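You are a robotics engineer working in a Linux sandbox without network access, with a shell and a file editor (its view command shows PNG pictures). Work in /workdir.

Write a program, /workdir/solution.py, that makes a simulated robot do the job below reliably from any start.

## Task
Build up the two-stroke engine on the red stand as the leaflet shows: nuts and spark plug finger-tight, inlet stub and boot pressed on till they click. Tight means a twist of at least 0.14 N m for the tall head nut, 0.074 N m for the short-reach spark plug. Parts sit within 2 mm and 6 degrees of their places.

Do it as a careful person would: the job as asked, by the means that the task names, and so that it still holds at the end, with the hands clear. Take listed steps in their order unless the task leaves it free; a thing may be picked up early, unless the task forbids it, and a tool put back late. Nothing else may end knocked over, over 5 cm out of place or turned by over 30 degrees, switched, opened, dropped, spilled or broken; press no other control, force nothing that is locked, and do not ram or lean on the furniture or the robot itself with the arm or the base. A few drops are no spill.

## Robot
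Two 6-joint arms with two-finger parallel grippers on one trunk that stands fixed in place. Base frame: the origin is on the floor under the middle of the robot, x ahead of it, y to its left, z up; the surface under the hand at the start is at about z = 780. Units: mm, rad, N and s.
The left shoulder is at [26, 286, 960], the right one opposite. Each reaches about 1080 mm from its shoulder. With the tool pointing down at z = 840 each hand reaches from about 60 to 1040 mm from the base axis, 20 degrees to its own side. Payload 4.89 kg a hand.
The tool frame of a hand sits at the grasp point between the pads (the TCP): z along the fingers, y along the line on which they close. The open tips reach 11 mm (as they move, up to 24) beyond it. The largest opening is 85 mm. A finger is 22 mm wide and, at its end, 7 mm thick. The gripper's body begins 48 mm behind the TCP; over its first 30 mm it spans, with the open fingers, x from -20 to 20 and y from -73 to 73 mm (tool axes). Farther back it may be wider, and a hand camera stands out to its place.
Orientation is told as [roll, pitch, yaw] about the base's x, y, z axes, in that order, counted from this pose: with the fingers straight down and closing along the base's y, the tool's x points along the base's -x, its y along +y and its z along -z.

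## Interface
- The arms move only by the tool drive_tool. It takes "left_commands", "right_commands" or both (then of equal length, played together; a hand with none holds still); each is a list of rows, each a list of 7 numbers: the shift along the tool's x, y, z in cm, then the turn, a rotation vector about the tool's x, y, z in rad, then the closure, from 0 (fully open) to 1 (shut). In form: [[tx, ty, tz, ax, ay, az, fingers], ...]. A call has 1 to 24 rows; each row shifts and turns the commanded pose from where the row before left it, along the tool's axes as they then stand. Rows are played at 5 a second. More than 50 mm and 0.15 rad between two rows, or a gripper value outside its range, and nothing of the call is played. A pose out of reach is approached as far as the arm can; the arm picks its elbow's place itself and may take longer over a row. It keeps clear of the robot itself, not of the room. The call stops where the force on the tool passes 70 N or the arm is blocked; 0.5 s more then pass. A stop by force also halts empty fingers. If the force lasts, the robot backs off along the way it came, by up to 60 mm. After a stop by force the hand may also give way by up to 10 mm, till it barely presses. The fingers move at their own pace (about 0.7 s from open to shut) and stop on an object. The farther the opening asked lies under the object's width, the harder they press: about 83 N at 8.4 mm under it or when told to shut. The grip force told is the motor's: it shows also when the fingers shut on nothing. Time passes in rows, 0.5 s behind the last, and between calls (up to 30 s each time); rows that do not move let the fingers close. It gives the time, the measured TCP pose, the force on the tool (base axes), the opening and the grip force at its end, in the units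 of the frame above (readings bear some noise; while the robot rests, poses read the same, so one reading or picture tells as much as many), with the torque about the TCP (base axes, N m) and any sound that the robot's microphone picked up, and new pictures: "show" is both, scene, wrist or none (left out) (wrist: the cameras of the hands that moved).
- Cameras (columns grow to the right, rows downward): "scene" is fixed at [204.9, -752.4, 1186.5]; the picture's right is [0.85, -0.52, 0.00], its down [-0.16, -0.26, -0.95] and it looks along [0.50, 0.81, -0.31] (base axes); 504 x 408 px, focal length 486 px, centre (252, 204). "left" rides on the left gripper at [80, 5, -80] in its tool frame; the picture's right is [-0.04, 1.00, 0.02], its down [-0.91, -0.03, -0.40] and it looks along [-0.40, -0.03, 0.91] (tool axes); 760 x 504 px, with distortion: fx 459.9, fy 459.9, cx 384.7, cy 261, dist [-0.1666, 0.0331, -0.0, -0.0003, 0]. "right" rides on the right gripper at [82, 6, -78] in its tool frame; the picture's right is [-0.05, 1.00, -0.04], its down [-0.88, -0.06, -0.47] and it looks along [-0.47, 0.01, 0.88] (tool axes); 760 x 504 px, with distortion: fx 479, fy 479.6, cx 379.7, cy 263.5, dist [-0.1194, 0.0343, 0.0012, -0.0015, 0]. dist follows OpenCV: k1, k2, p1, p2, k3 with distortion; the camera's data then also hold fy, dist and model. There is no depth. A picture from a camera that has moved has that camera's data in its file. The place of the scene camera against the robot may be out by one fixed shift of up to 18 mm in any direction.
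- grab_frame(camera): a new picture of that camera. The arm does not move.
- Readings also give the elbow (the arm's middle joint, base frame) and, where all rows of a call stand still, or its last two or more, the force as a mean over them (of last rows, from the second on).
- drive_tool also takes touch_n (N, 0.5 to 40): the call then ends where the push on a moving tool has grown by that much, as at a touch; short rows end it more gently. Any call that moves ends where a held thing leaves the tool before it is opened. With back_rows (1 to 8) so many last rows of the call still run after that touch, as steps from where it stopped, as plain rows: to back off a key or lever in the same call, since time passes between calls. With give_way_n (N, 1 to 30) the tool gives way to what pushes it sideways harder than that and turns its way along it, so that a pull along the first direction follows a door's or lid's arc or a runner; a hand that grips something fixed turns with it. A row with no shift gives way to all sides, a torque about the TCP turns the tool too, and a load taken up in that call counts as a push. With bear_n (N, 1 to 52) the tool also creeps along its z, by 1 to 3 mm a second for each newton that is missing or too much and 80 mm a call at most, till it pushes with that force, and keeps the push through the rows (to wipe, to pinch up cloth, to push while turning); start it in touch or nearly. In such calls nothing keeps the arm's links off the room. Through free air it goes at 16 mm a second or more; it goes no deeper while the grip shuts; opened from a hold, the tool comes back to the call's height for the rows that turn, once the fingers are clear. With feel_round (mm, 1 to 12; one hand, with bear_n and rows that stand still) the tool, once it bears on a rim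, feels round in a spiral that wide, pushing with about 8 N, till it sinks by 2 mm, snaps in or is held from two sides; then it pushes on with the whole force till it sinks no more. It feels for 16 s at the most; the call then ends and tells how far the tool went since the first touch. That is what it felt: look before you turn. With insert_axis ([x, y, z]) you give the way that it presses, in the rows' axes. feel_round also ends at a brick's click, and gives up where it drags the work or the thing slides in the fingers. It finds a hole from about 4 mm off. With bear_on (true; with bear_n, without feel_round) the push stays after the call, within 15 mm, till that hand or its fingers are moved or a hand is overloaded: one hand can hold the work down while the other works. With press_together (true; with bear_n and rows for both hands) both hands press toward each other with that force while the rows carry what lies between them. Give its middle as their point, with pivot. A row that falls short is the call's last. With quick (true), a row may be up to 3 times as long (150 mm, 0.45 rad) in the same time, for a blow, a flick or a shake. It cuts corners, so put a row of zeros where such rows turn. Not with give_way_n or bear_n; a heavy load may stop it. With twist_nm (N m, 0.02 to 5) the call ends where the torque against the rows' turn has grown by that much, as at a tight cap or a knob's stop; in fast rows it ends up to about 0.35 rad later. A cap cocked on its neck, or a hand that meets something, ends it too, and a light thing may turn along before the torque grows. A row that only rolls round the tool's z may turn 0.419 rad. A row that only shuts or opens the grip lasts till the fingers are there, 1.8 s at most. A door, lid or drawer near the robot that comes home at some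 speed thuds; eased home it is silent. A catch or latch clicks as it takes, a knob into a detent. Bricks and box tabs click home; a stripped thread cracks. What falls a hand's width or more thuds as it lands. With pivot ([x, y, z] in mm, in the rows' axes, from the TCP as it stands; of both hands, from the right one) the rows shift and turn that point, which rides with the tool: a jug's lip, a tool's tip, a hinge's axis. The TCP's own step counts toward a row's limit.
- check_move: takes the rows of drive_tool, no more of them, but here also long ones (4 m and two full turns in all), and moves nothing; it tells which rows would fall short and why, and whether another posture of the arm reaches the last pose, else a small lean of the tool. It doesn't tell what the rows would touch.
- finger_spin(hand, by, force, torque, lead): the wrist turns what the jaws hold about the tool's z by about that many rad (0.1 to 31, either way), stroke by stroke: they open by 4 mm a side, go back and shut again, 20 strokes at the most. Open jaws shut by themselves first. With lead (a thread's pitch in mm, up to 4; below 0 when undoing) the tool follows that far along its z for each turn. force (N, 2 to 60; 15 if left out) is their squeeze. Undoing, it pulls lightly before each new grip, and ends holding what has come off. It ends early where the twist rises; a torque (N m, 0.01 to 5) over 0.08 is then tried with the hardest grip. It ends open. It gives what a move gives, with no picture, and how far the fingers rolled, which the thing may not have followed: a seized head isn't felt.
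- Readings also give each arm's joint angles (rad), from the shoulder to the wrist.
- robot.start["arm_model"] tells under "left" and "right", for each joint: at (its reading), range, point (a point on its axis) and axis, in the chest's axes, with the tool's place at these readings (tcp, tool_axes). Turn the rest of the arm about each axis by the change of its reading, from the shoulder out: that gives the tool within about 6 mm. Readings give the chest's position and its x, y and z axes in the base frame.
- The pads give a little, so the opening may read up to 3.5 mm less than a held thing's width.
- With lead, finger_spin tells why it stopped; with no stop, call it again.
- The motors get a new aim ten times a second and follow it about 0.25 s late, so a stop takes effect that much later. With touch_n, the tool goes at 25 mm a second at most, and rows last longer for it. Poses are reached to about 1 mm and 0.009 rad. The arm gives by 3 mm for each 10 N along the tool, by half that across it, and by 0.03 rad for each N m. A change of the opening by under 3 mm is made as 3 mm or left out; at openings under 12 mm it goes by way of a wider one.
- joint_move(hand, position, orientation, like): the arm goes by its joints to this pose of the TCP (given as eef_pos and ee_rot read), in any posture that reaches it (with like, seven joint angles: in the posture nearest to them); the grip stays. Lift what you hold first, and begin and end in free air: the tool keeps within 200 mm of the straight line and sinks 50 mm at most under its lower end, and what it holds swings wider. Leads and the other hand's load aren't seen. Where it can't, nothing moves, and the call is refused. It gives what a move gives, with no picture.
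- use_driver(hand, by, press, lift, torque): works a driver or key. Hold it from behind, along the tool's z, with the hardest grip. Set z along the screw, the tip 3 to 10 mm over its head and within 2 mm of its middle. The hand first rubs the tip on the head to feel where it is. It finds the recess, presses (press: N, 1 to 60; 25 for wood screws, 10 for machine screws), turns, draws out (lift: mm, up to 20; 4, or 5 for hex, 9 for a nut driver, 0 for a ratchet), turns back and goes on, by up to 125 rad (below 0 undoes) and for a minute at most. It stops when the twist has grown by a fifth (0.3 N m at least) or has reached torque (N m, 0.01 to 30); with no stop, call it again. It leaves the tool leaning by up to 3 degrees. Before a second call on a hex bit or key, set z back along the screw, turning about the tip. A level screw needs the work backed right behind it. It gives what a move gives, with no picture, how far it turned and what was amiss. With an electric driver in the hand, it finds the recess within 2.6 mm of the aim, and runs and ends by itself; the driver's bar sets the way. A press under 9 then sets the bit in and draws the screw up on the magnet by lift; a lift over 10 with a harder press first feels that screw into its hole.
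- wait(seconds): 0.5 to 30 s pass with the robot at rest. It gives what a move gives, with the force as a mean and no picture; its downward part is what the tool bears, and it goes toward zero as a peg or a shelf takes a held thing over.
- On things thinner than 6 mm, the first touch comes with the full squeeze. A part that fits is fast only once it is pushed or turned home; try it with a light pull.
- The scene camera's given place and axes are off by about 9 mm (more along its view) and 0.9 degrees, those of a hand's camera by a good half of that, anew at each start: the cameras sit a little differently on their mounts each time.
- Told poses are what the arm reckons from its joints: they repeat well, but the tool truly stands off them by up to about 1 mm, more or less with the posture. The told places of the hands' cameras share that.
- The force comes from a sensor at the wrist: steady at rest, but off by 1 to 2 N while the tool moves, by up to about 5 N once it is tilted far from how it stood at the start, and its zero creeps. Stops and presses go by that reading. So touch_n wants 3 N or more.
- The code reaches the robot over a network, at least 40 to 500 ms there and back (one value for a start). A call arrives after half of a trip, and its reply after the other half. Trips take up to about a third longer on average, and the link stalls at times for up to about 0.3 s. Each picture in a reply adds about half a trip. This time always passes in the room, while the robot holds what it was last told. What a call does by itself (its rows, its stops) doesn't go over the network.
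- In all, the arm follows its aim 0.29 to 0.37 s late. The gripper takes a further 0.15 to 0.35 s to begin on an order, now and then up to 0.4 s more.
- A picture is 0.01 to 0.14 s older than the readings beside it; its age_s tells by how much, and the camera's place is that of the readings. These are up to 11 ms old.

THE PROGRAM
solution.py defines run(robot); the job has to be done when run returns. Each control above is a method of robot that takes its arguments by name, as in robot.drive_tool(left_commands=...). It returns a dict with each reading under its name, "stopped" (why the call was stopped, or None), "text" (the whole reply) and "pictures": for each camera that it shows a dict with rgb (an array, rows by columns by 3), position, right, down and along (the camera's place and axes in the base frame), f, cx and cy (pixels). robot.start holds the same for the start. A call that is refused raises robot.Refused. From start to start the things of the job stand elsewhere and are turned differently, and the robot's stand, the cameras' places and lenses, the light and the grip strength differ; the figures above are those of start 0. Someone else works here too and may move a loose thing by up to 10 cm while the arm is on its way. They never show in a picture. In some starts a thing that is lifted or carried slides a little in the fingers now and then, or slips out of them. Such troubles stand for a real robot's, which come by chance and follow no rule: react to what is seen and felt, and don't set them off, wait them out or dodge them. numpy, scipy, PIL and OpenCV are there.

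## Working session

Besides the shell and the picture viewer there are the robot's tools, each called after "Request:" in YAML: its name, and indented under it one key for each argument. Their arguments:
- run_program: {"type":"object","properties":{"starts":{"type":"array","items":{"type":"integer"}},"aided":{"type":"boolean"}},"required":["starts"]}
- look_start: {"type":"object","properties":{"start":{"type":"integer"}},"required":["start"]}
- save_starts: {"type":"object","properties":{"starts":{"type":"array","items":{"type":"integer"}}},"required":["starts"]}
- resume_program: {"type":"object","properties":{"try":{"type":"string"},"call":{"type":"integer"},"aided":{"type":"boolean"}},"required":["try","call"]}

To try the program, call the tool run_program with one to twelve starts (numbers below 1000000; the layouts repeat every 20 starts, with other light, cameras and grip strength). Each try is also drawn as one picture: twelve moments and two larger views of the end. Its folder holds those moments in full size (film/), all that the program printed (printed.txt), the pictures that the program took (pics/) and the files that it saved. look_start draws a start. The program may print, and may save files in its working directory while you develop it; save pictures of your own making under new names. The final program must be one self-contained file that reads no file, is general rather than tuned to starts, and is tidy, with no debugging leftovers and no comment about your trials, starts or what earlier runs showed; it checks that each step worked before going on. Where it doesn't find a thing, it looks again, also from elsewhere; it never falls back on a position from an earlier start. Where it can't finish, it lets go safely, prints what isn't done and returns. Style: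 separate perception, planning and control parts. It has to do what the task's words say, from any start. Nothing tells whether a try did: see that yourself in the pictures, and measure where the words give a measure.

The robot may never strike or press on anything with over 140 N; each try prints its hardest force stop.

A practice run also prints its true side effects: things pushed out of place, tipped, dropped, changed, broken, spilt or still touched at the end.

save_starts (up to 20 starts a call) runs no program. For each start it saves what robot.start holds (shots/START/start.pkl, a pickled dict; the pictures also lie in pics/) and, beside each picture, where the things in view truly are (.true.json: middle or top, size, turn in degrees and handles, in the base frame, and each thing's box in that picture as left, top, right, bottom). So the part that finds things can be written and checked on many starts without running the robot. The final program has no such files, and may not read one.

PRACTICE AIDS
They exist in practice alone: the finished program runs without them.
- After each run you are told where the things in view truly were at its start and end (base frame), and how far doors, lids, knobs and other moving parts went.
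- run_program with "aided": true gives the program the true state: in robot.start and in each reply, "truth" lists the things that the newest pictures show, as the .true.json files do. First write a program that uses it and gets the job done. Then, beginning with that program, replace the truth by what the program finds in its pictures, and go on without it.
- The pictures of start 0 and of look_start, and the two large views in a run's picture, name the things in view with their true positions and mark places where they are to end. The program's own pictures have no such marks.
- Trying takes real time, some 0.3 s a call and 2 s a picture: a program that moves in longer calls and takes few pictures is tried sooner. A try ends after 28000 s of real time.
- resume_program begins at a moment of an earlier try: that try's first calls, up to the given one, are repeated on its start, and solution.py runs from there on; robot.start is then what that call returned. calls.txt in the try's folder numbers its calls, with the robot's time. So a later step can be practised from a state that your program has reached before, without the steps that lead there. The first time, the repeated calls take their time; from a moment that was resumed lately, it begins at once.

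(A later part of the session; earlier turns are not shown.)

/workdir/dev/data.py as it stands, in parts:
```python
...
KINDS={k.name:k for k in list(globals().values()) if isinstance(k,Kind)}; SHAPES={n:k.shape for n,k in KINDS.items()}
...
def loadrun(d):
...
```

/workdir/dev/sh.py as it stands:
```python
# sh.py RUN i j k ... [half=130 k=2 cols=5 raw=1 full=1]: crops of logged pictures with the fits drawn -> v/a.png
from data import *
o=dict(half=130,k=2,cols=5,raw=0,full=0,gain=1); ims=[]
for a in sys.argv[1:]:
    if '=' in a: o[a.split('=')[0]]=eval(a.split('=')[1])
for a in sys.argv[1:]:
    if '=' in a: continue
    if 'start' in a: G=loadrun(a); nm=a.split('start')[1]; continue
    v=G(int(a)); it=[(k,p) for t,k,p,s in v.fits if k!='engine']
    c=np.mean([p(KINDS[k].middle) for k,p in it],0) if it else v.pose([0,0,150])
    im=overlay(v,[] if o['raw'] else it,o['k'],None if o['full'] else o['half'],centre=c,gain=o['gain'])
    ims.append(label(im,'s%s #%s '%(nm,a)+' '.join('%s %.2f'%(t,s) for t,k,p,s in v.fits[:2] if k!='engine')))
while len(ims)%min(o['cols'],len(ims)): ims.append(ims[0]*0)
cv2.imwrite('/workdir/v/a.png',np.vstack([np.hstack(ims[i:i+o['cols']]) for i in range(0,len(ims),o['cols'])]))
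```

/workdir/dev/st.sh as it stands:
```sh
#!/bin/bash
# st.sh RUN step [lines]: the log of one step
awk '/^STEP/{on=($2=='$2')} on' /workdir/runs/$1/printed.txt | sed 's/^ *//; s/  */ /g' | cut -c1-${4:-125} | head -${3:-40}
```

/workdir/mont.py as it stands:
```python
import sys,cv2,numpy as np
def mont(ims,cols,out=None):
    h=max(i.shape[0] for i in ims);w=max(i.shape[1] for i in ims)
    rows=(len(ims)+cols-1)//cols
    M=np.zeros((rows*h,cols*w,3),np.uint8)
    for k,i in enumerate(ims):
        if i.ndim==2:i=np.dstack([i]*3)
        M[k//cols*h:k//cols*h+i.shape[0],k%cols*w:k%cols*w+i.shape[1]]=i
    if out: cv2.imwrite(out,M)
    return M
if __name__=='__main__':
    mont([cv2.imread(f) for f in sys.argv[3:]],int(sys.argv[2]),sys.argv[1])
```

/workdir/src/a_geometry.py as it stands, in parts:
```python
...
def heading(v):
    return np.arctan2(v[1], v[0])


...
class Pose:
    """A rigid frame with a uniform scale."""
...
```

View /workdir/v/a.png

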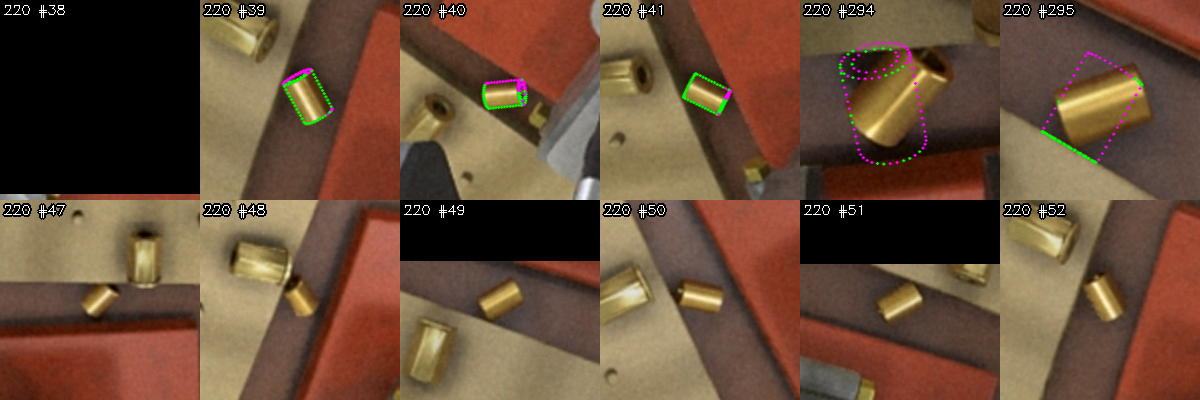

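```bash
cd /workdir; head -12 runs/037_start230/printed.txt | cut -c1-150; dev/st.sh 037_start230 0 200 | awk '/^search/{printf "%s ",$2; next} {print}' | head -70
```

```text
  engine 0.72 [662.18  53.64 780.  ] y-106.8 t0.0 s 1.0397
  cal 6 1720 0.15 [-4.44  5.81 -2.41] [-3.5  -3.54  3.33]
  engine 0.73 [673.31  50.01 777.03] y-107.0 t0.0 s 1.0589
  engine 0.73 [673.31  50.   777.03] y-107.0 t0.0 s 1.0589
  cal 11 2806 0.19 [-4.44  5.45 -1.41] [-3.94 -3.65  3.98]
  engine 0.73 [673.29  49.97 777.19] y-107.0 t0.0 s 1.0557
  engine 0.73 [673.29  49.97 777.19] y-107.0 t0.0 s 1.0557
  search wa88 wa88 wa86 wa85 bo64 do71 in72 sp49 do61 nu45 nu44 nu42 nu37 re46
  cal 9 1350 0.20 [5.05 1.89 4.88] [ 4.89  5.42 -5.47]
  search ba88 ba91 he89 he66
  exhaust 0 22 lead -5 []
  exhaust 0 22 lead -5 []
STEP 0 reed block t 175 call 52 real 650
the fingers cannot get at the reed block
re32 re37 re25 re15 re36 re34 re26 re44 plan seat [ 915. -547. 794.] 2.3/1.5 a1.00 h35 p3.5 s7 open 8.0 fall 0.0
again #57 0.15 [ -7.76 -12.19 0. ] 5 deg
again #58 0.05 [-7.98 9.65 0. ] 1 deg
the reed block is gone from its place
re31 re31 re36 re25 re15 re36 re34 re26 re30 re25 re26 re24 re25 re46 the fingers cannot get at the reed block
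re33 re27 re35 re15 re36 re34 re26 re44 plan seat [ 885. -566. 793.] 1.4/1.2 a0.60 h35 p3.5 s7 open 8.0 fall 0.0
again #144 0.16 [ 7.55 -11.91 0. ] 0 deg
again #145 0.21 [-10.8 9.36 0. ] 5 deg
the reed block is gone from its place
re26 re32 re35 re35 re15 re36 re33 re25 re38 re27 re13 re24 plan seat [ 882. -555. 803.] 1.4/1.1 a0.60 h35 p3.5 s7 open 8.0 fall 0.0
again #194 0.12 [ 8.54 -12.03 0. ] 1 deg
again #195 0.13 [-1.13 4.93 0. ] 1 deg
the reed block is gone from its place
re31 re33 re36 re33 re16 re35 re34 re25 re32 re26 re26 re32 re26 re57 the fingers cannot get at the reed block
re32 re34 re28 re20 re36 re33 re26 re28 re25 re12 re24 re28 re31 plan DETOUR reed block [641. -92. 800.] 13.0/9.0 a-2.30 h27 p4 s0 open 8.0 fall 0.0
again #298 0.67 [-0.1 -0.21 0. ] 0 deg
1821 to4 d[ -0.9 -1.3 -97.5] F[ 0.9 -1.2 0.8] Tz0.00 w56.3/0 
1822 to4 d[ 0.2 1.3 -0.9] F[ 1. -1. 1.3] Tz-0.01 w56.3/0 
hand #299 0.70 [ 0.01 -0.25 0. ] [-0. -0. -0.] w48.3/42
1843 to4 d[ 0.3 -0.2 -23.6] F[ 3.6 -3.1 2.5] Tz-0.55 w48.3/42 STOP 
plan seat [ 553. -396. 796.] 1.5/1.4 a0.60 h35 p3.5 s7 open 8.0 fall 0.0
again #300 0.24 [3.8 4.16 0. ] 0 deg
again #301 0.28 [5.65 5.92 0. ] 0 deg
the reed block is gone from its place
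re44 re42 re35 re40 re37 re30 re12 re45 plan seat [ 553. -396. 792.] 1.3/1.1 a0.60 h35 p3.5 s7 open 8.0 fall 0.0
again #334 0.65 [0.13 0.39 0. ] 0 deg
2066 to4 d[ -0.5 -1. -25.9] F[ 1.8 -2. 0.8] Tz0.11 w31.1/0 
2072 d[-0.5 -0.5 36.9] F[ 1.7 -1.9 0.3] Tz0.09 w16.4/0 the held thing left the tool; the commanded pose is now the measured o
the reed block slipped out
re44 re40 re35 re42 re41 re27 re11 re45 plan seat [ 545. -400. 792.] 2.6/2.3 a-0.60 h35 p3.5 s-7 open 8.0 fall 0.0
again #367 0.74 [0.11 0.01 0. ] 0 deg
2281 to4 d[ 0.4 -0.2 -24. ] F[ 1.6 -2.2 1.5] Tz0.11 w30.8/0 
2282 to4 d[ 0.2 0.1 -0.9] F[ 1.2 -2.4 1.3] Tz0.09 w30.8/0 
hand #368 0.77 [-0.55 0.24 0.36] [ 0.1 1.5 -0.4] w22.8/42
hand #369 0.68 [ 0.2 -0.1 -0.14] [-0.4 -0.6 0.1] w22.8/42
follow 0.77 [0.08 0.07 0. ] 0.01
2303 to4.5 d[ 0.4 0.2 -7.7] F[ 2.3 -3.5 -0.4] Tz0.22 w22.8/42 
2305 to4.5 d[ -0.1 0.5 -20. ] F[ 2.2 -3.1 1.2] Tz0.20 w22.8/42 STOP 
2307 be8 d[ 0. -0.1 -0.3] F[ 1. -2.9 7.3] Tz0.22 w22.8/42 
lower aim [-0.28 -0.48] left 0.5 meets 26.4 fall 0.0
follow 0.71 [-0.01 -0.1 0. ] -0.03
seat #371 0.65 [0.31 0.18 0.75] y0.4 t0.5
reed block: on
```

```bash
cd /workdir; for s in 13 14 15; do dev/st.sh 037_start230 $s 300 | grep -v 'tw0.12\|^follow' | awk '/^search/{printf "%s %s %s %s %s| ",$2,$3,$4,$5,$6; next} {print}' | head -70; done
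```

```text
STEP 13 nut t 3058 call 1195 real 4286
plan seat [ 545. -178. 794.] 1.0/0.1 a1.25 h10 p1.5 s0 open 8.0 fall 0.0
again #438 0.53 [-0.77 1.18 0. ] 179 deg
the nut has moved
plan DETOUR nut [ 586. -216. 794.] 4.8/2.1 a-1.57 h10 p1 s0 E open 8.0 fall 0.0
again #439 0.63 [ 0.78 -0.15 0.02] 1 deg
3076 to4 d[ 0.1 -0.1 -12.4] F[ 0.4 -1.6 1.1] Tz0.00 w28.7/0 
hand #440 0.51 [-0.2 -0.35 -0.01] [-0. 0. 0.] w21.3/42
3091 to4 d[ -0.1 0.6 -24.3] F[ 0.3 -1.8 2. ] Tz-0.01 w21.3/42 STOP 
plan seat [ 563. -397. 784.] 0.5/0.5 a1.07 h10 p1.5 s0 open 8.0 fall 0.0
again #441 0.57 [-1.01 -0.4 -0.01] 1 deg
3106 to4 d[ -0.2 1.2 -15.9] F[ 0.8 -2.2 3.1] Tz-0.07 w22.4/0 
hand #442 0.68 [-0.11 -0.02 -0.07] [-0. 0. 0.] w14.3/28
hand #443 0.64 [-0.05 0.09 -0.03] [ 0. -0. -0.] w14.3/27
3124 to4.5 d[ 0.1 0.3 -3.6] F[ 3.6 -3.8 0.6] Tz0.57 w14.3/27 STOP 
3126 be8 d[ 0.2 0.4 -2.6] F[ 4.4 -4. 7.9] Tz0.53 w14.0/26 
3127 to4.5 d[-0.1 0. 0. ] F[ 4.5 -3.9 9.7] Tz0.54 w14.0/26 
lower aim [-0.48 -0.3 ] left 0.6 meets 4.9 fall 0.0
3146 to6 d[ 0.1 0. -15.1] F[ 0.6 -2.3 1.2] Tz-0.01 w22.4/0 
tighten True 0.14 
seat #445 0.56 [ 0.07 -0.44 -0.45] y20.1 t0.3
nut: on
STEP 14 nut t 3272 call 1302 real 4849
plan seat [ 615. -217. 794.] 1.2/0.4 a1.25 h10 p1.5 s0 open 8.0 fall 0.0
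again #446 0.57 [ 0.05 2.32 -0. ] 178 deg
the nut has moved
plan DETOUR nut [ 615. -215. 794.] 3.6/1.1 a1.57 h10 p1.5 s0 open 8.0 fall 0.0
again #447 0.54 [ 0.33 -0.1 -0. ] 0 deg
3295 to4 d[ -0.2 -0.1 -10.7] F[-1. -1.4 4.5] Tz0.00 w22.4/0 
3296 to4 d[ 1.2 0. -0.2] F[-0.7 -1.8 6.4] Tz-0.01 w22.4/0 
3297 to4 d[-0.3 0.2 -0.1] F[-0.2 -2.8 8.3] Tz-0.01 w22.4/0 
hand #448 0.64 [-0.12 -0.06 -0. ] [-0. -0. 0.] w14.0/42
3307 d[-38. -21.5 9.8] F[ 0.6 -1.5 1.3] Tz-0.04 w6.6/0 the held thing left the tool; the commanded pose is now the measured o
stopped in row 15 (right hand): the held thing left the tool; the commanded pose is now the measured one
nu45    | the fingers cannot get at the nut
nu41    | plan seat [ 584. -228. 794.] 0.5/0.5 a1.07 h10 p1.5 s0 open 8.0 fall 0.0
again #457 0.44 [ 0.53 0.28 -0. ] 1 deg
3380 to4 d[ -0.4 -1. -14.5] F[ 0.8 -1.4 0.7] Tz-0.07 w22.8/0 
hand #458 0.54 [-0.02 -0.18 -0.01] [ 0. 0. -0.] w14.3/27
hand #459 0.61 [0.24 0.02 0.14] [-0. 0. 0.] w14.3/27
3394 to4.5 d[-0.1 -0.1 -7.2] F[ 3.5 -4.6 3.7] Tz0.51 w14.3/26 
lower aim [-0.08 0.18] left 0.5 meets 4.9 fall 0.0
3410 to6 d[ -0.2 0.5 -15. ] F[ 0.6 -1.2 2. ] Tz-0.01 w21.7/0 
tighten True 0.646 
seat #461 0.57 [ 0.12 -0.42 -0.21] y3.6 t0.3
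nut: on
STEP 15 nut t 3539 call 1422 real 5676
nu33    | nu45    | plan seat [ 634. -131. 812.] 0.8/0.8 a1.07 h10 p1.5 s0 open 8.0 fall 0.0
again #470 0.43 [-0.6 -8.48 0.04] 1 deg
the nut has moved
plan DETOUR nut [ 633. -140. 812.] 4.9/2.3 a1.57 h10 p-2.5 s0 E open 8.0 fall 0.0
again #471 0.37 [ 5.25 -3.57 0.02] 30 deg
the nut has moved
plan DETOUR nut [ 638. -143. 812.] 4.8/2.2 a1.57 h10 p-2.5 s0 E open 8.0 fall 0.0
again #472 0.29 [-0.2 -3.61 0.02] 0 deg
3614 to4 d[-0.6 -0.7 -7.2] F[ 0.2 -2. 2.6] Tz0.00 w29.0/0 
the fingers missed the nut
nu26    | nu34    | nu42    | plan seat [ 641. -128. 818.] 3.6/3.6 a1.07 h10 p1.5 s0 open 8.0 fall 0.0
again #485 0.35 [-0.34 -6.12 0.02] 30 deg
the nut has moved
plan seat [ 641. -134. 818.] 0.8/0.8 a1.07 h10 p1.5 s0 open 8.0 fall 0.0
again #486 0.40 [-1.51 -8.99 -0.01] 179 deg
the nut has moved
plan DETOUR nut [ 639. -143. 818.] 3.8/1.2 a1.57 h10 p1.5 s0 open 8.0 fall 0.0
again #487 0.23 [10.47 10.88 -0. ] 176 deg
again #488 0.23 [ 9.62 -0.75 0. ] 180 deg
the nut is gone from its place
nu29    | nu29    | nu37    | plan seat [ 639. -132. 822.] 0.5/0.5 a1.07 h10 p1.5 s0 open 8.0 fall 0.0
again #501 0.38 [ 7.1 -12.1 -0.01] 179 deg
the nut has moved
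plan seat [ 646. -144. 822.] 0.7/0.7 a1.07 h10 p1.5 s0 open 8.0 fall 0.0
again #502 0.36 [13.71 -2.75 -0.04] 30 deg
the nut has moved
plan seat [ 659. -147. 822.] 0.7/0.7 a1.07 h10 p1.5 s0 open 8.0 fall 0.0
again #503 0.36 [-0.5 -0.16 0.05] 1 deg
3825 to4 d[ -0.1 0.4 -16.5] F[ 1.4 -2.6 2.9] Tz0.12 w22.8/0 
the fingers missed the nut
nu37    | plan DETOUR nut [674. -5. 968.] 7.0/3.5 a1.57 h10 p1.5 s13 open 8.0 fall 0.0
again #508 0.16 [-8.74 10.66 0.01] 31 deg
again #509 0.13 [-8.58 6.08 -0. ] 13 deg
the nut is gone from its place
nu30    | nu34    | nu48    | plan DETOUR nut [ 640. -137. 812.] 7.9/4.5 a-1.57 h10 p-2.5 s0 E open 8.0 fall 0.0
again #522 0.30 [ 0.34 -3.59 0. ] 3 deg
3956 to4 d[ 0.1 -0.2 -8.8] F[ 0.8 -2.6 2.4] Tz0.01 w29.0/0 STOP 
3958 to4 d[0. 0.2 0.1] F[ 0.8 -2.7 2.7] Tz0.00 w29.0/0 STOP 
3959 to4 d[0.1 0. 0. ] F[ 0.6 -2.5 3. ] Tz0.00 w29.0/0 STOP 
the fingers missed the nut
nu28    | nu30    | nu33    | nu33    | nu28    | nu32    | again #547 0.27 [ 1.11 10.29 0. ] 179 deg
the nut is gone from its place
Stopped: the nut could not be taken. Not done: nut, spark plug, boot.

END real 6244 step 15 the nut could not be taken
```

```bash
cd /workdir/dev; python3 sh.py 037_start230 8 9 463 467 full=1 k=1 cols=2; python3 - <<'E'
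from data import *
G=loadrun('037_start230')
for k in (0,13,14,15):
    print(k,[(n,Pose(*p)(KINDS[n].middle).round(0),round(np.degrees(Pose(*p).tilt)),round(np.degrees(heading(Pose(*p).axis)))) for n,p in G.L['states'][k]['loose'] if n in('nut','reed block','spark plug','boot')])
print(G.L['states'][3]['engine'],G.L['states'][3]['boards'][0])
for i in list(range(20,370))+list(range(449,547)):
    e=G.L['log'][i]
    if e['fits'] and (i==0 or str(e['fits'])!=str(G.L['log'][i-1]['fits'])):
        for t,k,p,s in e['fits']:
            if t=='search' and (s>.4 or k=='nut'): print(i,k[:4],Pose(*p)(KINDS[k].middle).round(0),round(np.degrees(Pose(*p).tilt)),round(np.degrees(heading(Pose(*p).axis))),'%.2f'%s)
E
grep -n "Kind(" ../src/c_shapes.py
```

```text
0 [('boot', array([ 668., -276.,  798.]), 90, -51), ('spark plug', array([ 585., -331.,  798.]), 90, -4), ('nut', array([518., -92., 794.]), 92, 30), ('nut', array([ 586., -216.,  794.]), 92, -73), ('nut', array([ 615., -217.,  794.]), 91, 93), ('nut', array([ 545., -178.,  794.]), 92, 138), ('reed block', array([640., -93., 801.]), 133, 75)]
13 [('boot', array([ 668., -276.,  798.]), 90, -51), ('spark plug', array([ 585., -331.,  798.]), 90, -4), ('nut', array([ 586., -216.,  794.]), 92, -73), ('nut', array([ 615., -217.,  794.]), 91, 93), ('nut', array([ 545., -178.,  794.]), 92, 138)]
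14 [('boot', array([ 668., -276.,  798.]), 90, -51), ('spark plug', array([ 585., -331.,  798.]), 90, -4), ('nut', array([ 615., -217.,  794.]), 91, 93), ('nut', array([ 544., -177.,  794.]), 91, -40)]
15 [('boot', array([ 668., -276.,  798.]), 90, -51), ('spark plug', array([ 585., -331.,  798.]), 90, -4)]
(array([673.11,  50.03, 777.19]), array([[-0.29,  0.96,  0.  ],
       [-0.96, -0.29,  0.  ],
       [ 0.  ,  0.  ,  1.  ]]), np.float64(1.055685140720828)) ('tray', (array([ 556.28, -214.89,  777.19]), array([[-0.14,  0.99,  0.  ],
       [-0.99, -0.14,  0.  ],
       [ 0.  ,  0.  ,  1.  ]]), np.float64(1.055685140720828)))
53 reed [ 915. -547.  794.] 41 -58 0.44
111 reed [709. 270. 792.] 54 21 0.46
140 reed [ 885. -566.  793.] 41 -57 0.44
248 reed [721. 276. 794.] 54 22 0.57
302 reed [ 553. -395.  792.] 54 -135 0.44
306 reed [ 552. -395.  793.] 54 -135 0.42
314 reed [ 553. -396.  792.] 54 -135 0.40
330 reed [ 553. -396.  792.] 54 -135 0.45
335 reed [ 545. -400.  792.] 54 -128 0.44
347 reed [ 545. -400.  792.] 54 -128 0.42
351 reed [ 545. -400.  791.] 54 -128 0.41
363 reed [ 545. -400.  792.] 54 -128 0.45
449 nut [ 536. -179.  794.] 92 -40 0.45
453 nut [ 584. -228.  794.] 91 -18 0.41
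462 nut [ 633. -305.  810.] 0 97 0.33
466 nut [ 634. -131.  812.] 92 -8 0.45
473 nut [ 645. -140.  803.] 87 -5 0.26
477 nut [ 636. -306.  810.] 0 147 0.34
481 nut [ 641. -128.  818.] 92 -9 0.42
489 nut [ 669. -163.  803.] 112 72 0.29
493 nut [451. -78. 783.] 92 -8 0.29
497 nut [ 639. -132.  822.] 91 -10 0.37
504 nut [674.  -5. 968.] 92 -58 0.37
510 nut [ 538. -183.  794.] 91 -38 0.30
514 nut [ 660. -354.  784.] 92 171 0.34
518 nut [ 640. -137.  812.] 92 -11 0.48
523 nut [ 538. -182.  794.] 91 -38 0.28
527 nut [ 614. -343.  791.] 92 -12 0.30
531 nut [ 643. -160.  800.] 92 -9 0.33
535 nut [ 630. -151.  802.] 92 81 0.33
539 nut [ 634. -310.  810.] 0 -149 0.28
543 nut [ 538. -182.  794.] 91 -38 0.32
246:CRANKCASE = Kind("crankcase", crankcase_shape(), GREY, 9, 0.5, 1)
247:TRAY = Kind("tray", tray_shape(), WOOD, 9, 0.45, 2, twists=(180,))
248:RACK = Kind("rack", rack_shape(), WOOD, 9, 0.45, 1)
249:TRESTLE = Kind("trestle", Shape(3.0).solid(slab(26, 84), 0, 24, ""), WOOD, 9, 0.45, 2)    # under each gasket
250:REED = Kind("reed block", reed_shape(), GREY, 5, 0.5, 2, (0, 54, 72, 180), twists=(90,))
251:STUB = Kind("inlet stub", stub_shape(), (0.07, 0.13), 4, 0.5, 0, (0, 90), two_ended=True)
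252:DOWEL = Kind("dowel", tube_shape(9.7, 6.4, 14, 1.2), BRASS, 2.5, 0.48, 0, (0, 90))
253:BASE_GASKET = Kind("base gasket", plate_shape(76, 10, 1.2, 10.6, 49), (-0.38, 0.11), 6, 0.55, 4, perches=(5, 24))
254:BARREL = Kind("barrel", barrel_shape(), GREY, 6, 0.5, 1, perches=(0, 9), twists=(90, 180, 270))
255:HEAD_GASKET = Kind("head gasket", plate_shape(76, 10, 1.2, 7, 41.5), (0.55, 0.62), 6, 0.55, 4, perches=(5, 24))
256:HEAD = Kind("head", head_shape(), GREY, 5, 0.42, 2, perches=(5, 20), twists=(90,))
257:WASHER = Kind("washer", Shape(1.2).solid(disc(15), 0, 1.6, "top").mark(disc(6.8), 1.6), GREY, 3, 0.55, perches=(0, 9))
258:NUT = Kind("nut", nut_shape(), BRASS, 3, 0.375, 0, (0, 91.5), twists=(30,), two_ended=True)
259:PLUG = Kind("spark plug", plug_shape(), GREY, 4, 0.38, 0, (0, 90), twists=(30,), two_ended=True)
260:BOOT = Kind("boot", boot_shape(), (1.45, 0.55), 4, 0.42, 0, (0, 90), two_ended=True)
```

View /workdir/v/a.png

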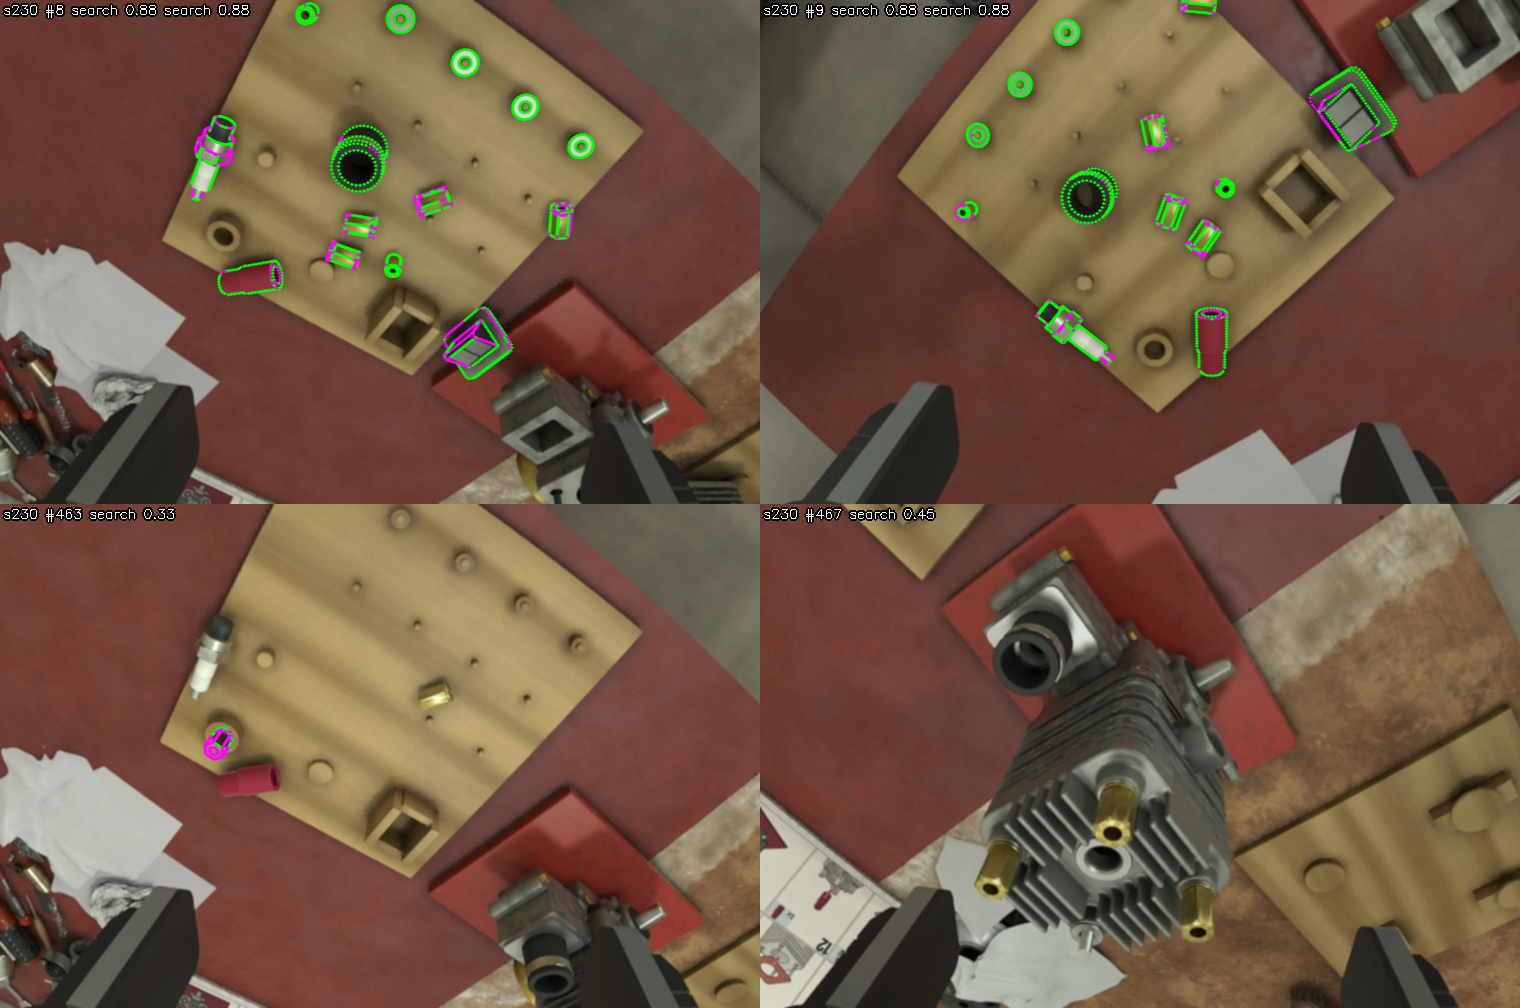

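```bash
cd /workdir/dev; cat t33.py t23.py two.sh; cat ../src/d_fit.py
```

```text
from data import *
d,k=sys.argv[1],int(sys.argv[2])
G=loadrun(d); b=benchof(G,k); st=STEPS[k]
lk=Linkage(G.L['states'][k]['model']['right' if st.kind in SMALL_PARTS else 'left'],np.array([0,0,960.]))
P=Planner(b,st,lk); print('engine',b.engine.p,np.degrees(b.engine.yaw),b.engine.scale)
for t in b.of_kind(st.kind):
    rel=b.relief(t.middle,.5,t); print(t.middle,np.degrees(t.pose.yaw),np.degrees(t.pose.tilt),[(x.kind.name,x.pose.p) for x in b.boards.values()])
    for g in P.grasps(t)[:12]:
        tool=g.tool_at(t.pose); pts=arm_points(lk,tool,min(g.width+4,85)); r=rel.heights(pts,0)-pts[:,2]; i=r.argmax()
        pl=P.placing(g)
        print(g.grip.angle,'yaw %.0f'%np.degrees(tool.yaw),lk.reaches(tool),'rise %.1f'%r.max(),tool.inverse()(pts[i]),'shut %.1f'%rel.rise(arm_points(lk,tool,g.width),0),pl and round(pl.cost,1))
# planner on things in every stance at a free spot (mode s) or dropped at random between tray and engine (mode r)
from data import *
RUNS=['021_start%d'%s for s in (3,6,8,10)]+['033_start141','033_start144']+['023_start12','026_start117']
rng=np.random.default_rng(int(sys.argv[1])); mode=os.environ.get('M','s')
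ST={0:[(72,90),(54,0),(180,0)],1:[(0,0),(90,0),(180,0)],3:[(0,0),(90,0)],11:[(0,0)],15:[(0,0),(91.5,0),(180,0)],16:[(90,0),(0,0)],17:[(0,0),(90,0),(180,0)],4:[(0,0)],6:[(0,0)]}
def solve(b,st,lk):
    o=''
    for k in range(4):
        t=Planner(b,st,lk).choose()
        if not t.thing:
            lk2=[l for l in LKS if norm(l.base-lk.base)>1][0]; t=Planner(b,st,lk2).choose(); o+='o'
        if not t.thing: return o+'X'
        if t.grasp.grip.scraping: o+='s%.1f'%-t.grasp.grip.angle
        if t.to_seat: return o+'%.0f'%t.cost
        t.thing.pose=t.placing.part; o+='n' if getattr(t,'pushed',0) else 'd'
    return o+'L'
for r in RUNS[int(sys.argv[1])::2]:
    G=loadrun(r); LKS=[Linkage(G.L['states'][0]['model'][s],np.array([0,0,960.])) for s in ('left','right')]
    for k,ss in ST.items():
        st=STEPS[k]; o=[]; t0=time.time()
        for tilt,tw in (ss if mode=='s' else [ss[min(1,len(ss)-1)*(k not in (0,16))]]*4):
            b=benchof(G,0); lk=Linkage(G.L['states'][0]['model']['right' if st.kind in SMALL_PARTS else 'left'],np.array([0,0,960.]))
            for s in STEPS[:k+1]: old=b.of_kind(s.kind)[0]; b.loose.remove(old)
            for s in STEPS[:k]: b.fitted[s]=Pose(np.array(s.seat,float))
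            rest=resting(st.kind,turn_z(rng.uniform(0,7))@turn_y(np.radians(tilt))@turn_z(np.radians(tw)),b.engine.scale); rel=b.relief(b.engine.p,1.)
            while 1:
                p=b.free_spots(old,1)[0][0] if mode=='s' and st.kind in SMALL_PARTS else old.middle+rng.uniform(.3,1.1)*(b.seat(st).p-old.middle)+rng.normal(0,45,3)
                h=rel.heights(rest.shifted(p)(st.kind.shape.skin))
                if np.ptp(h)<1 and h[0]<b.engine.p[2]+15 or mode=='s' and st.kind in SMALL_PARTS: break
            b.loose.append(Thing(st.kind,rest.shifted(at_height(p,np.median(h)))))
            o.append('%d:'%tilt+solve(b,st,lk))
        print(r[9:],st.kind.name[:6],*o,'t%.0f'%(time.time()-t0),end=' | ')
    print()
#!/bin/bash
export OMP_NUM_THREADS=1 OPENBLAS_NUM_THREADS=1; cd /workdir/dev
python3 $1 0 > /tmp/a 2>&1 &  python3 $1 1 > /tmp/b 2>&1; wait; cat /tmp/a /tmp/b
# =====================================================================================
# Perception: laying shapes over pictures
# =====================================================================================

def covered(points, view, covers):
    """Which of the points are hidden behind the covers, each a shape with its pose."""
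    hidden = np.zeros(len(points), bool)
    for body, place in covers:
        inside = place.inverse()
        hidden |= body.hides(inside(points), inside(view.pose.p))
    return hidden


def visible_edges(shape, pose, view, covers=()):
    """The shape's edge points in a view: places on the shape, pixels and normals in the picture."""
    points, tangents = shape.outline_from(pose.inverse()(view.pose.p))
    pixels = view.project(pose(points))
    step = view.project(pose(points + 0.5 * tangents)) - pixels
    keep = view.sees(pixels) & (norm(step) > 0.05 * view.focal[0] / norm(pose.p - view.pose.p))
    keep &= ~covered(pose(points), view, covers)
    return points[keep], pixels[keep], unit(step[keep])[:, ::-1] * [1, -1]


def edge_offsets(view, pixels, normals, reach):
    """For each point, the distance along its normal to the most fitting edge, and how clear that is (0 to 1)."""
    steps = np.arange(-reach - 1, reach + 1.01, 0.5)
    line = pixels[:, None] + steps[None, :, None] * normals[:, None]
    along = (normals[:, ::-1] * [1, -1])[:, None]
    before, at, after = (sample(view.tones, line + k * along) for k in (-1, 0, 1))
    mean = (before + at + after) / 3
    across = np.sum((mean[:, 2:] - mean[:, :-2]) ** 2, 2)
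    askew = np.sum((after - before) ** 2, 2)[:, 1:-1] / 4
    slope = np.sqrt(np.maximum(across - 3 * askew, 0))
    peak = (slope[:, 1:-1] >= slope[:, :-2]) & (slope[:, 1:-1] > slope[:, 2:])
    clarity = peak * slope[:, 1:-1] ** 2 / (slope[:, 1:-1] ** 2 + 0.04 ** 2)
    best = np.argmax(clarity * slope[:, 1:-1] ** 0.3 * np.exp(-0.5 * (steps[2:-2] / reach) ** 2), 1)
    rows = np.arange(len(best))
    a, b, c = (np.sqrt(across[rows, best + k]) for k in range(3))
    return steps[best + 2] + 0.5 * np.clip((c - a) / (2 * (2 * b - a - c) + 1e-9), -1, 1), clarity[rows, best]


def edge_scores(shape, pose, views, covers=()):
    """For each visible point on the shape's edges, how well (0 to 1) the pictures bear it out."""
    scores = [np.zeros(8)]
    for view in views:
        _, pixels, normals = visible_edges(shape, pose, view, covers)
        if len(pixels):
            sharpness = max(0.9, 0.35 * view.focal[0] / norm(pose.p - view.pose.p))
            offsets, clarity = edge_offsets(view, pixels, normals, round(2 * sharpness))
            scores.append(clarity * np.exp(-0.5 * (offsets / sharpness) ** 2))
    return np.concatenate(scores)


def support(shape, pose, views, covers=()):
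    return float(edge_scores(shape, pose, views, covers).mean())


def likeness(kind, pose, views, covers=()):
    """How well (0 to 1) the colour seen there suits the kind."""
    points = pose(kind.middle + 0.8 * (kind.shape.skin[::3] - kind.middle))
    pixels = [view.project(points) for view in views]
    colours = np.vstack([sample(view.rgb, at)[view.sees(at) & ~covered(points, view, covers)]
                         for view, at in zip(views, pixels)])
    if not len(colours):
        return 0.0
    r, g, b = np.median(colours, 0)
    tint = np.array([r - g, (r + g) / 2 - b]) / ((r + g + b) / 3 + 10)
    tint = unit(tint) * min(norm(tint), max(norm(kind.tint), 0.75))
    return float(np.exp(-(norm(tint - kind.tint) / (0.42 + 0.3 * norm(kind.tint))) ** 4))


def nudged(pose, x, about):
    """The pose shifted by x[:3], and turned by x[3:6] and scaled by exp(x[6]) about a point of its own."""
    R, scale = turn(x[3:6]) @ pose.R, pose.scale * np.exp(x[6])
    return Pose(pose(about) + x[:3] - R @ about * scale, R, scale)


def leeway(shift, spin, size=0.0, axes=np.eye(3)):
    """How far a guessed pose may be off: along three axes, about them, and in its scale."""
    return block_diag(axes * shift, axes * spin, size)


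def fit(shape, guess, views, doubt, covers=(), reaches=(6, 4, 3, 2, 2), about=None):
    """Moves the shape from a guessed pose onto the pictures' edges, within the leeway `doubt`."""
    about = shape.edges[:, 0].mean(0) if about is None else about
    x = np.zeros(7)
    for reach in reaches:
        pose = nudged(guess, doubt @ x, about)
        slopes, offsets, weights = [np.zeros((1, 7))], [[0.0]], [[0.0]]
        for view in views:
            points, pixels, normals = visible_edges(shape, pose, view, covers)
            if len(points):
                offset, clarity = edge_offsets(view, pixels, normals, reach)
                world = pose(points)
                pull = np.einsum("knj,nj->nk", view.project(world + 0.1 * np.eye(3)[:, None]) - pixels, normals) / 0.1
                arm = world - pose(about)
                slopes.append(np.c_[pull, np.cross(arm, pull), np.sum(arm * pull, 1)])
                offsets.append(offset)
                weights.append(clarity)
        slopes, offsets, weights = np.vstack(slopes) @ doubt, np.concatenate(offsets), np.concatenate(weights)
        step = np.zeros(7)
        for softness in np.array([1.0, 0.6, 0.4, 0.3, 0.25]) * reach:
            weighted = slopes.T * (weights / (1 + ((offsets - slopes @ step) / softness) ** 2) ** 2)
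            step = np.linalg.solve(weighted @ slopes + 4 * np.eye(7), weighted @ offsets - 4 * x)
        x += step
    return nudged(guess, doubt @ x, about)
```

```bash
cd /workdir; sed -n 1,244p src/c_shapes.py; sed -n 261,310p src/c_shapes.py
```

```text
# =====================================================================================
# Perception: shapes of the parts, at nominal size, with the origin at the foot of the axis
# =====================================================================================

def disc(diameter, x=0.0, y=0.0, sides=None):
    sides = sides or int(np.clip(4 * round(diameter / 3), 16, 48))
    angles = (np.arange(sides) + 0.5) * 2 * np.pi / sides
    return np.c_[np.cos(angles), np.sin(angles)] * diameter / 2 / np.cos(np.pi / sides) + [x, y]


def slab(width, depth, radius=0.0, x=0.0, y=0.0):
    """Outline of a rectangle with rounded corners."""
    outline = []
    for k, corner in enumerate([(1, 1), (-1, 1), (-1, -1), (1, -1)]):
        angles = np.pi / 2 * (k + np.linspace(0, 1, 3 + int(radius / 3) if radius else 1))
        middle = np.multiply(corner, [width / 2 - radius, depth / 2 - radius])
        outline.append(middle + radius * np.c_[np.cos(angles), np.sin(angles)])
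    return np.vstack(outline) + [x, y]


class Shape:
    """A body made of convex prisms, with the edges that a camera can see on it."""

    def __init__(self, spacing=2.0, detail=50):
        self.spacing, self.detail = spacing, detail
        self.planes, self.corners = [], []
        self.edges = np.zeros((0, 4, 3))        # place, tangent and the two faces' normals
        self.sharp = np.zeros(0, bool)
        self.skin = np.zeros((0, 3))

    def _along(self, a, b):
        count = max(1, int(round(norm(b - a) / self.spacing)))
        return a + np.outer((np.arange(count) + 0.5) / count, b - a)

    def _edge(self, a, b, one, other, sharp):
        rows = [(p, unit(b - a), one, other) for p in self._along(a, b)]
        self.edges = np.concatenate([self.edges, rows])
        self.sharp = np.r_[self.sharp, [sharp] * len(rows)]

    def solid(self, outline, low, high, shows="top sides bottom", frame=Pose(np.zeros(3)), taper=1.0):
        """Adds a prism. `shows` names those of its edges that stand out in a picture."""
        middle = outline.mean(0)
        foot = frame(np.c_[outline, np.full(len(outline), low)])
        top = frame(np.c_[middle + (outline - middle) * taper, np.full(len(outline), high)])
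        walls = unit(np.cross(np.roll(foot, -1, 0) - foot, top - foot))
        normals = np.vstack([walls, frame.axis, -frame.axis])
        self.planes.append((normals, np.sum(normals * np.vstack([foot, top[0], foot[0]]), 1)))
        self.corners.append(np.vstack([foot, top]))
        for i, wall in enumerate(walls):
            j = (i + 1) % len(walls)
            lines = {"top": (top[i], top[j], frame.axis, True),
                     "bottom": (foot[i], foot[j], -frame.axis, True),
                     "sides": (foot[i], top[i], walls[i - 1], wall @ walls[i - 1] < 0.6)}
            for name, (a, b, beside, sharp) in lines.items():
                self.skin = np.vstack([self.skin, a, self._along(a, b)])
                if name in shows:
                    self._edge(a, b, wall, beside, sharp)
        return self

    def mark(self, outline, z, facing=1, frame=Pose(np.zeros(3))):
        """Adds an outline that lies in a face, such as the rim of a hole."""
        ring = frame(np.c_[outline, np.full(len(outline), z)])
        for a, b in zip(ring, np.roll(ring, -1, 0)):
            self._edge(a, b, facing * frame.axis, facing * frame.axis, True)
        return self

    def join(self, other, frame=Pose(np.zeros(3))):
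        """Adds another shape of the same scale."""
        for normals, offsets in other.planes:
            self.planes.append((normals @ frame.R.T, offsets + normals @ frame.R.T @ frame.p))
        self.corners += [frame(corners) for corners in other.corners]
        edges = other.edges @ frame.R.T
        edges[:, 0] += frame.p
        self.edges, self.sharp = np.concatenate([self.edges, edges]), np.r_[self.sharp, other.sharp]
        self.skin = np.vstack([self.skin, frame(other.skin)])
        return self

    def near(self, point, radius):
        """The same body, with only the edges round a point."""
        part, keep = copy(self), norm(self.edges[:, 0] - point) < radius
        part.edges, part.sharp = self.edges[keep], self.sharp[keep]
        return part

    @cached_property
    def balls(self):
        """The middle and radius of a ball round each prism."""
        middles = np.array([corners.mean(0) for corners in self.corners])
        return middles, np.array([norm(corners - middle).max() for corners, middle in zip(self.corners, middles)])

    def hides(self, points, eye, margin=-0.25):
        """Which points the body covers, seen from eye."""
        hidden = np.zeros(len(points), bool)
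        if not len(points):
            return hidden
        sight, centre, (middles, radii) = unit(eye - points), points.mean(0), self.balls
        off_sight = norm(np.cross(middles - centre, unit(eye - centre)))
        for normals, offsets in compress(self.planes, off_sight < radii + norm(points - centre).max()):
            rate = sight @ normals.T
            rate[np.abs(rate) < 1e-9] = 1e-9
            meet = (offsets + margin - points @ normals.T) / rate
            enter = np.where(rate < 0, meet, 0).max(1)
            hidden |= np.maximum(enter, 0) < np.where(rate > 0, meet, np.inf).min(1)
        return hidden

    def outline_from(self, eye, most=2000):
        """Places and tangents of the edges that are visible from eye."""
        facing = np.einsum("nij,nj->ni", self.edges[:, 2:], eye - self.edges[:, 0]) > 0
        edges = self.edges[np.where(self.sharp, facing.any(1), facing[:, 0] != facing[:, 1])]
        edges = edges[np.linspace(0, len(edges) - 1, min(most, len(edges))).round().astype(int)]
        edges = edges[~self.hides(edges[:, 0], eye)]
        return edges[:, 0], edges[:, 1]

    def distance(self, points):
        """A lower bound of each point's distance from the body, below zero inside it."""
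        return np.min([(points @ normals.T - offsets).max(-1) for normals, offsets in self.planes], 0)


STUDS = np.array([(-28.0, -28.0), (28.0, 28.0), (28.0, -28.0), (-28.0, 28.0)])   # dowels go on the first two
INLET = np.array([74.0, 0.0, 80.0])
BOARD_Z, DECK_Z, STUD_TOP_Z = 9.0, 92.0, 190.0
NEST = Pose(np.array([-72.0, 78.5, BOARD_Z]))                # the middle of the floor of the walled nest on the tray
NEST_ROOM, NEST_WALL, NEST_DEPTH = (13.25, 15.75), 6.5, 19.5   # half sizes inside; the low walls' thickness and height
WASHER_POSTS = [(x, -99.8, 18.0) for x in (-84.0, -40.0, 4.0, 48.0)]
FLAT_PEG = (73.5, 20.0, 18.5)
FACING_FRONT = Pose(np.zeros(3), turn([np.pi / 2, 0, 0]))


def crankcase_shape():
    shape = Shape(3.0, 130)
    shape.solid(slab(210, 150, 0, 14), 0, 12, "top")
    shape.solid(slab(82, 82, 13), 12, DECK_Z, "top").mark(disc(47.4), DECK_Z)
    shape.solid(disc(40), DECK_Z, 116.6, "top sides")
    shape.solid(slab(44, 50, 1, INLET[0]), 25, INLET[2], "top").mark(slab(25.5, 31.5, 1, INLET[0]), INLET[2])
    shape.solid(slab(160, 50, 0, 25), 25, 56, "")
    shape.solid(disc(56, 0, 45), -66, -41, "", FACING_FRONT).solid(disc(13, 0, 45), 41, 66, "", FACING_FRONT)
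    for k, (x, y) in enumerate(STUDS):
        shape.solid(disc(5.6, x, y), DECK_Z, 174, "sides").solid(disc(6, x, y), 174, STUD_TOP_Z, "top sides")
        if k < 2:
            shape.mark(disc(10.3, x, y), DECK_Z)
    return shape


def plate_shape(side, radius, height, hole, bore, bevel=0.0, bottom=0.0):
    shape = Shape().solid(slab(side, side, radius), bottom, height - bevel, "top").mark(disc(bore), height)
    for x, y in STUDS:
        shape.mark(disc(hole, x, y), height)
    return shape


def barrel_shape():
    shape = plate_shape(84, 13, 79, 10.3, 40.4, 1.1, 12).solid(disc(46), 0, 12, "")
    shape.solid(disc(27, 0, 36.8), 42, 53.8, "top sides", FACING_FRONT).mark(disc(20.7, 0, 36.8), 53.8, 1, FACING_FRONT)
    return shape.solid(slab(47, 12.5, 0, 0, 36.8), 50.5, 53.8, frame=FACING_FRONT)


def head_shape():
    shape = Shape().solid(slab(84, 84, 14), 0, 8, "top")
    for x, y in STUDS:
        shape.solid(disc(16.6, x, y), 8, 17.6, "top").mark(disc(7, x, y), 18)
    shape.solid(disc(23), 8, 11.2, "top").mark(disc(14.7), 11.2)
    fins = [(25, x, y) for x in (-29, 29) for y in (-14, -7, 0, 7, 14)]
    fins += [(29, 0, side * y) for side in (-1, 1) for y in (21, 28, 35, 40.6)]
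    for length, x, y in fins:
        shape.solid(slab(length, 2, 0, x, y), 8, 23.6, "top")
    return shape


def reed_shape():
    shape = Shape().solid(slab(40, 46, 5), 25, 29, "top bottom")
    shape.solid(disc(21.7), 29, 40, "top sides").mark(disc(17), 40)
    wedge = np.array([(-2.0, 0.0), (2.0, 0.0), (12.0, 25.0), (-12.0, 25.0)])
    return shape.solid(wedge, -15, 15, frame=FACING_FRONT)


def tube_shape(outer, inner, height, spacing):
    return Shape(spacing).solid(disc(outer), 0, height).mark(disc(inner), height).mark(disc(inner), 0, -1)


def nut_shape():
    shape = Shape(1.2).solid(disc(13.7), 0, 1.3).solid(disc(12, sides=6), 2.0, 19.6)
    return shape.mark(disc(6), 20).mark(disc(7.6), 0, -1)


def plug_shape():
    shape = Shape(1.2).solid(disc(13.6), 0, 10.3, "sides bottom").solid(disc(19.2), 10.3, 18, "sides bottom")
    shape.solid(disc(20.6, sides=6), 18, 26).solid(disc(12.4), 26, 52, "sides")
    return shape.solid(disc(12.4), 52, 54, "sides", taper=0.55).solid(disc(6), 54, 61, "top sides")


def boot_shape():
    shape = Shape().solid(disc(20.6), 0, 26, "sides bottom").mark(disc(13), 0, -1)
    shape.solid(disc(20.6), 26, 29, "sides", taper=0.87).solid(disc(18), 29, 42, "sides")
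    return shape.solid(disc(18), 42, 44, "top sides", taper=0.83)


def stub_shape():
    return tube_shape(30.6, 22.4, 32, 2.0).solid(disc(30.7), 19.7, 27.1, "top bottom")


def tray_shape():
    """The board for the small parts, with its posts, pegs and nests."""
    shape = Shape(3.0, 120).solid(slab(229, 259), 0, BOARD_Z, "top")
    for x, y, top in WASHER_POSTS:
        shape.solid(disc(11, x, y), BOARD_Z, top, "").solid(disc(4.5, x, -51.5), BOARD_Z, 16.5, "")
    for diameter, x, y, top in [(4, -84.5, -2, 15), (4, -40.5, -2, 15), (10, *FLAT_PEG), (18, 0, 78, 14), (24.5, 74, 88, 21.5)]:
        shape.solid(disc(diameter, x, y), BOARD_Z, top, "top")
    for side in (-1, 1):
        shape.solid(slab(NEST_WALL, 39.5, 0, side * 16.5, 0), 0, 26.5, "top", NEST)
        shape.solid(slab(26.5, NEST_WALL, 0, 0, side * 19), 0, NEST_DEPTH, "top", NEST)
    return shape


def rack_shape():
    """The board for the large parts. The origin is under the base gasket, and x points away from the head gasket."""
    return Shape(3.0, 120).solid(slab(260, 283, 0, -70, 76.5), 0, BOARD_Z, "top")


@dataclass(eq=False)
class Kind:
    """What the things of one sort look like, and how they may be found."""
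    name: str
    shape: Shape
    tint: tuple                 # redness and yellowness
    step: float                 # how finely it has to be searched for
    sure: float                 # score from which it counts as found
    folds: int = 0              # into how many like sectors it parts round its axis; 0 if it is round
    tilts: tuple = (0,)         # degrees from upright at which it can rest
    perches: tuple = (0,)       # heights over the ground at which it rests
    twists: tuple = ()          # degrees round its axis that leave it looking nearly the same
    two_ended: bool = False     # whether it looks nearly the same end for end

    @cached_property
    def height(self):
        return self.shape.skin[:, 2].max()

    @cached_property
    def radius(self):
        return norm(self.shape.skin[:, :2]).max()

    @property
    def middle(self):
        return UP * self.height / 2


GASKETS = (BASE_GASKET, HEAD_GASKET)
PERCHES = {WASHER: (TRAY, [FLAT_PEG, *WASHER_POSTS]), **{kind: (kind, [(0, 0, 24)]) for kind in GASKETS}}


@dataclass(eq=False)
class Thing:
    kind: Kind
    pose: Pose
    score: float = 0.0          # how well the pictures bear it out

    @property
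    def middle(self):
        return self.pose(self.kind.middle)

    @property
    def skin(self):
        return self.pose(self.kind.shape.skin)

    @property
    def sureness(self):
        return self.score / self.kind.sure


OPEN = 85.0


def tip_reach(width):
    """How far the fingertips stand out beyond the TCP at this opening."""
    return np.interp(width, [0, 8, 15, 30, 50, 70, 85], [23.8, 24.2, 24.2, 23.4, 20.7, 16.2, 10.6])


def finger_boxes(width):
    """The finger on the tool's +y side, as boxes of (half width, y from, y to, z from, z to)."""
    face, tip = width / 2, tip_reach(width)
    return [(11, face, face + 7.5, tip - 38, tip), (8, face + 7, face + 14, tip - 38, tip - 4),
            (14, face + 3, face + 31, tip - 62, tip - 38), (20, 0, face + 31, -78, -48)]


def mask_hand(view, tool, width):
    """Marks the part of the picture that the fingers cover."""
    for half, near, far, back, tip in finger_boxes(width)[:3]:
        corners = np.array([(x, y, z) for x in (-half, half) for y in (near, far) for z in (back, tip)])
        for side in (1, -1):
            pixels = view.project(tool(corners * [1, side, 1]))
            cv2.fillConvexPoly(view.free, cv2.convexHull(pixels.round().astype(np.int32)), 0)
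    view.free = cv2.erode(view.free, np.ones((7, 7)))
```

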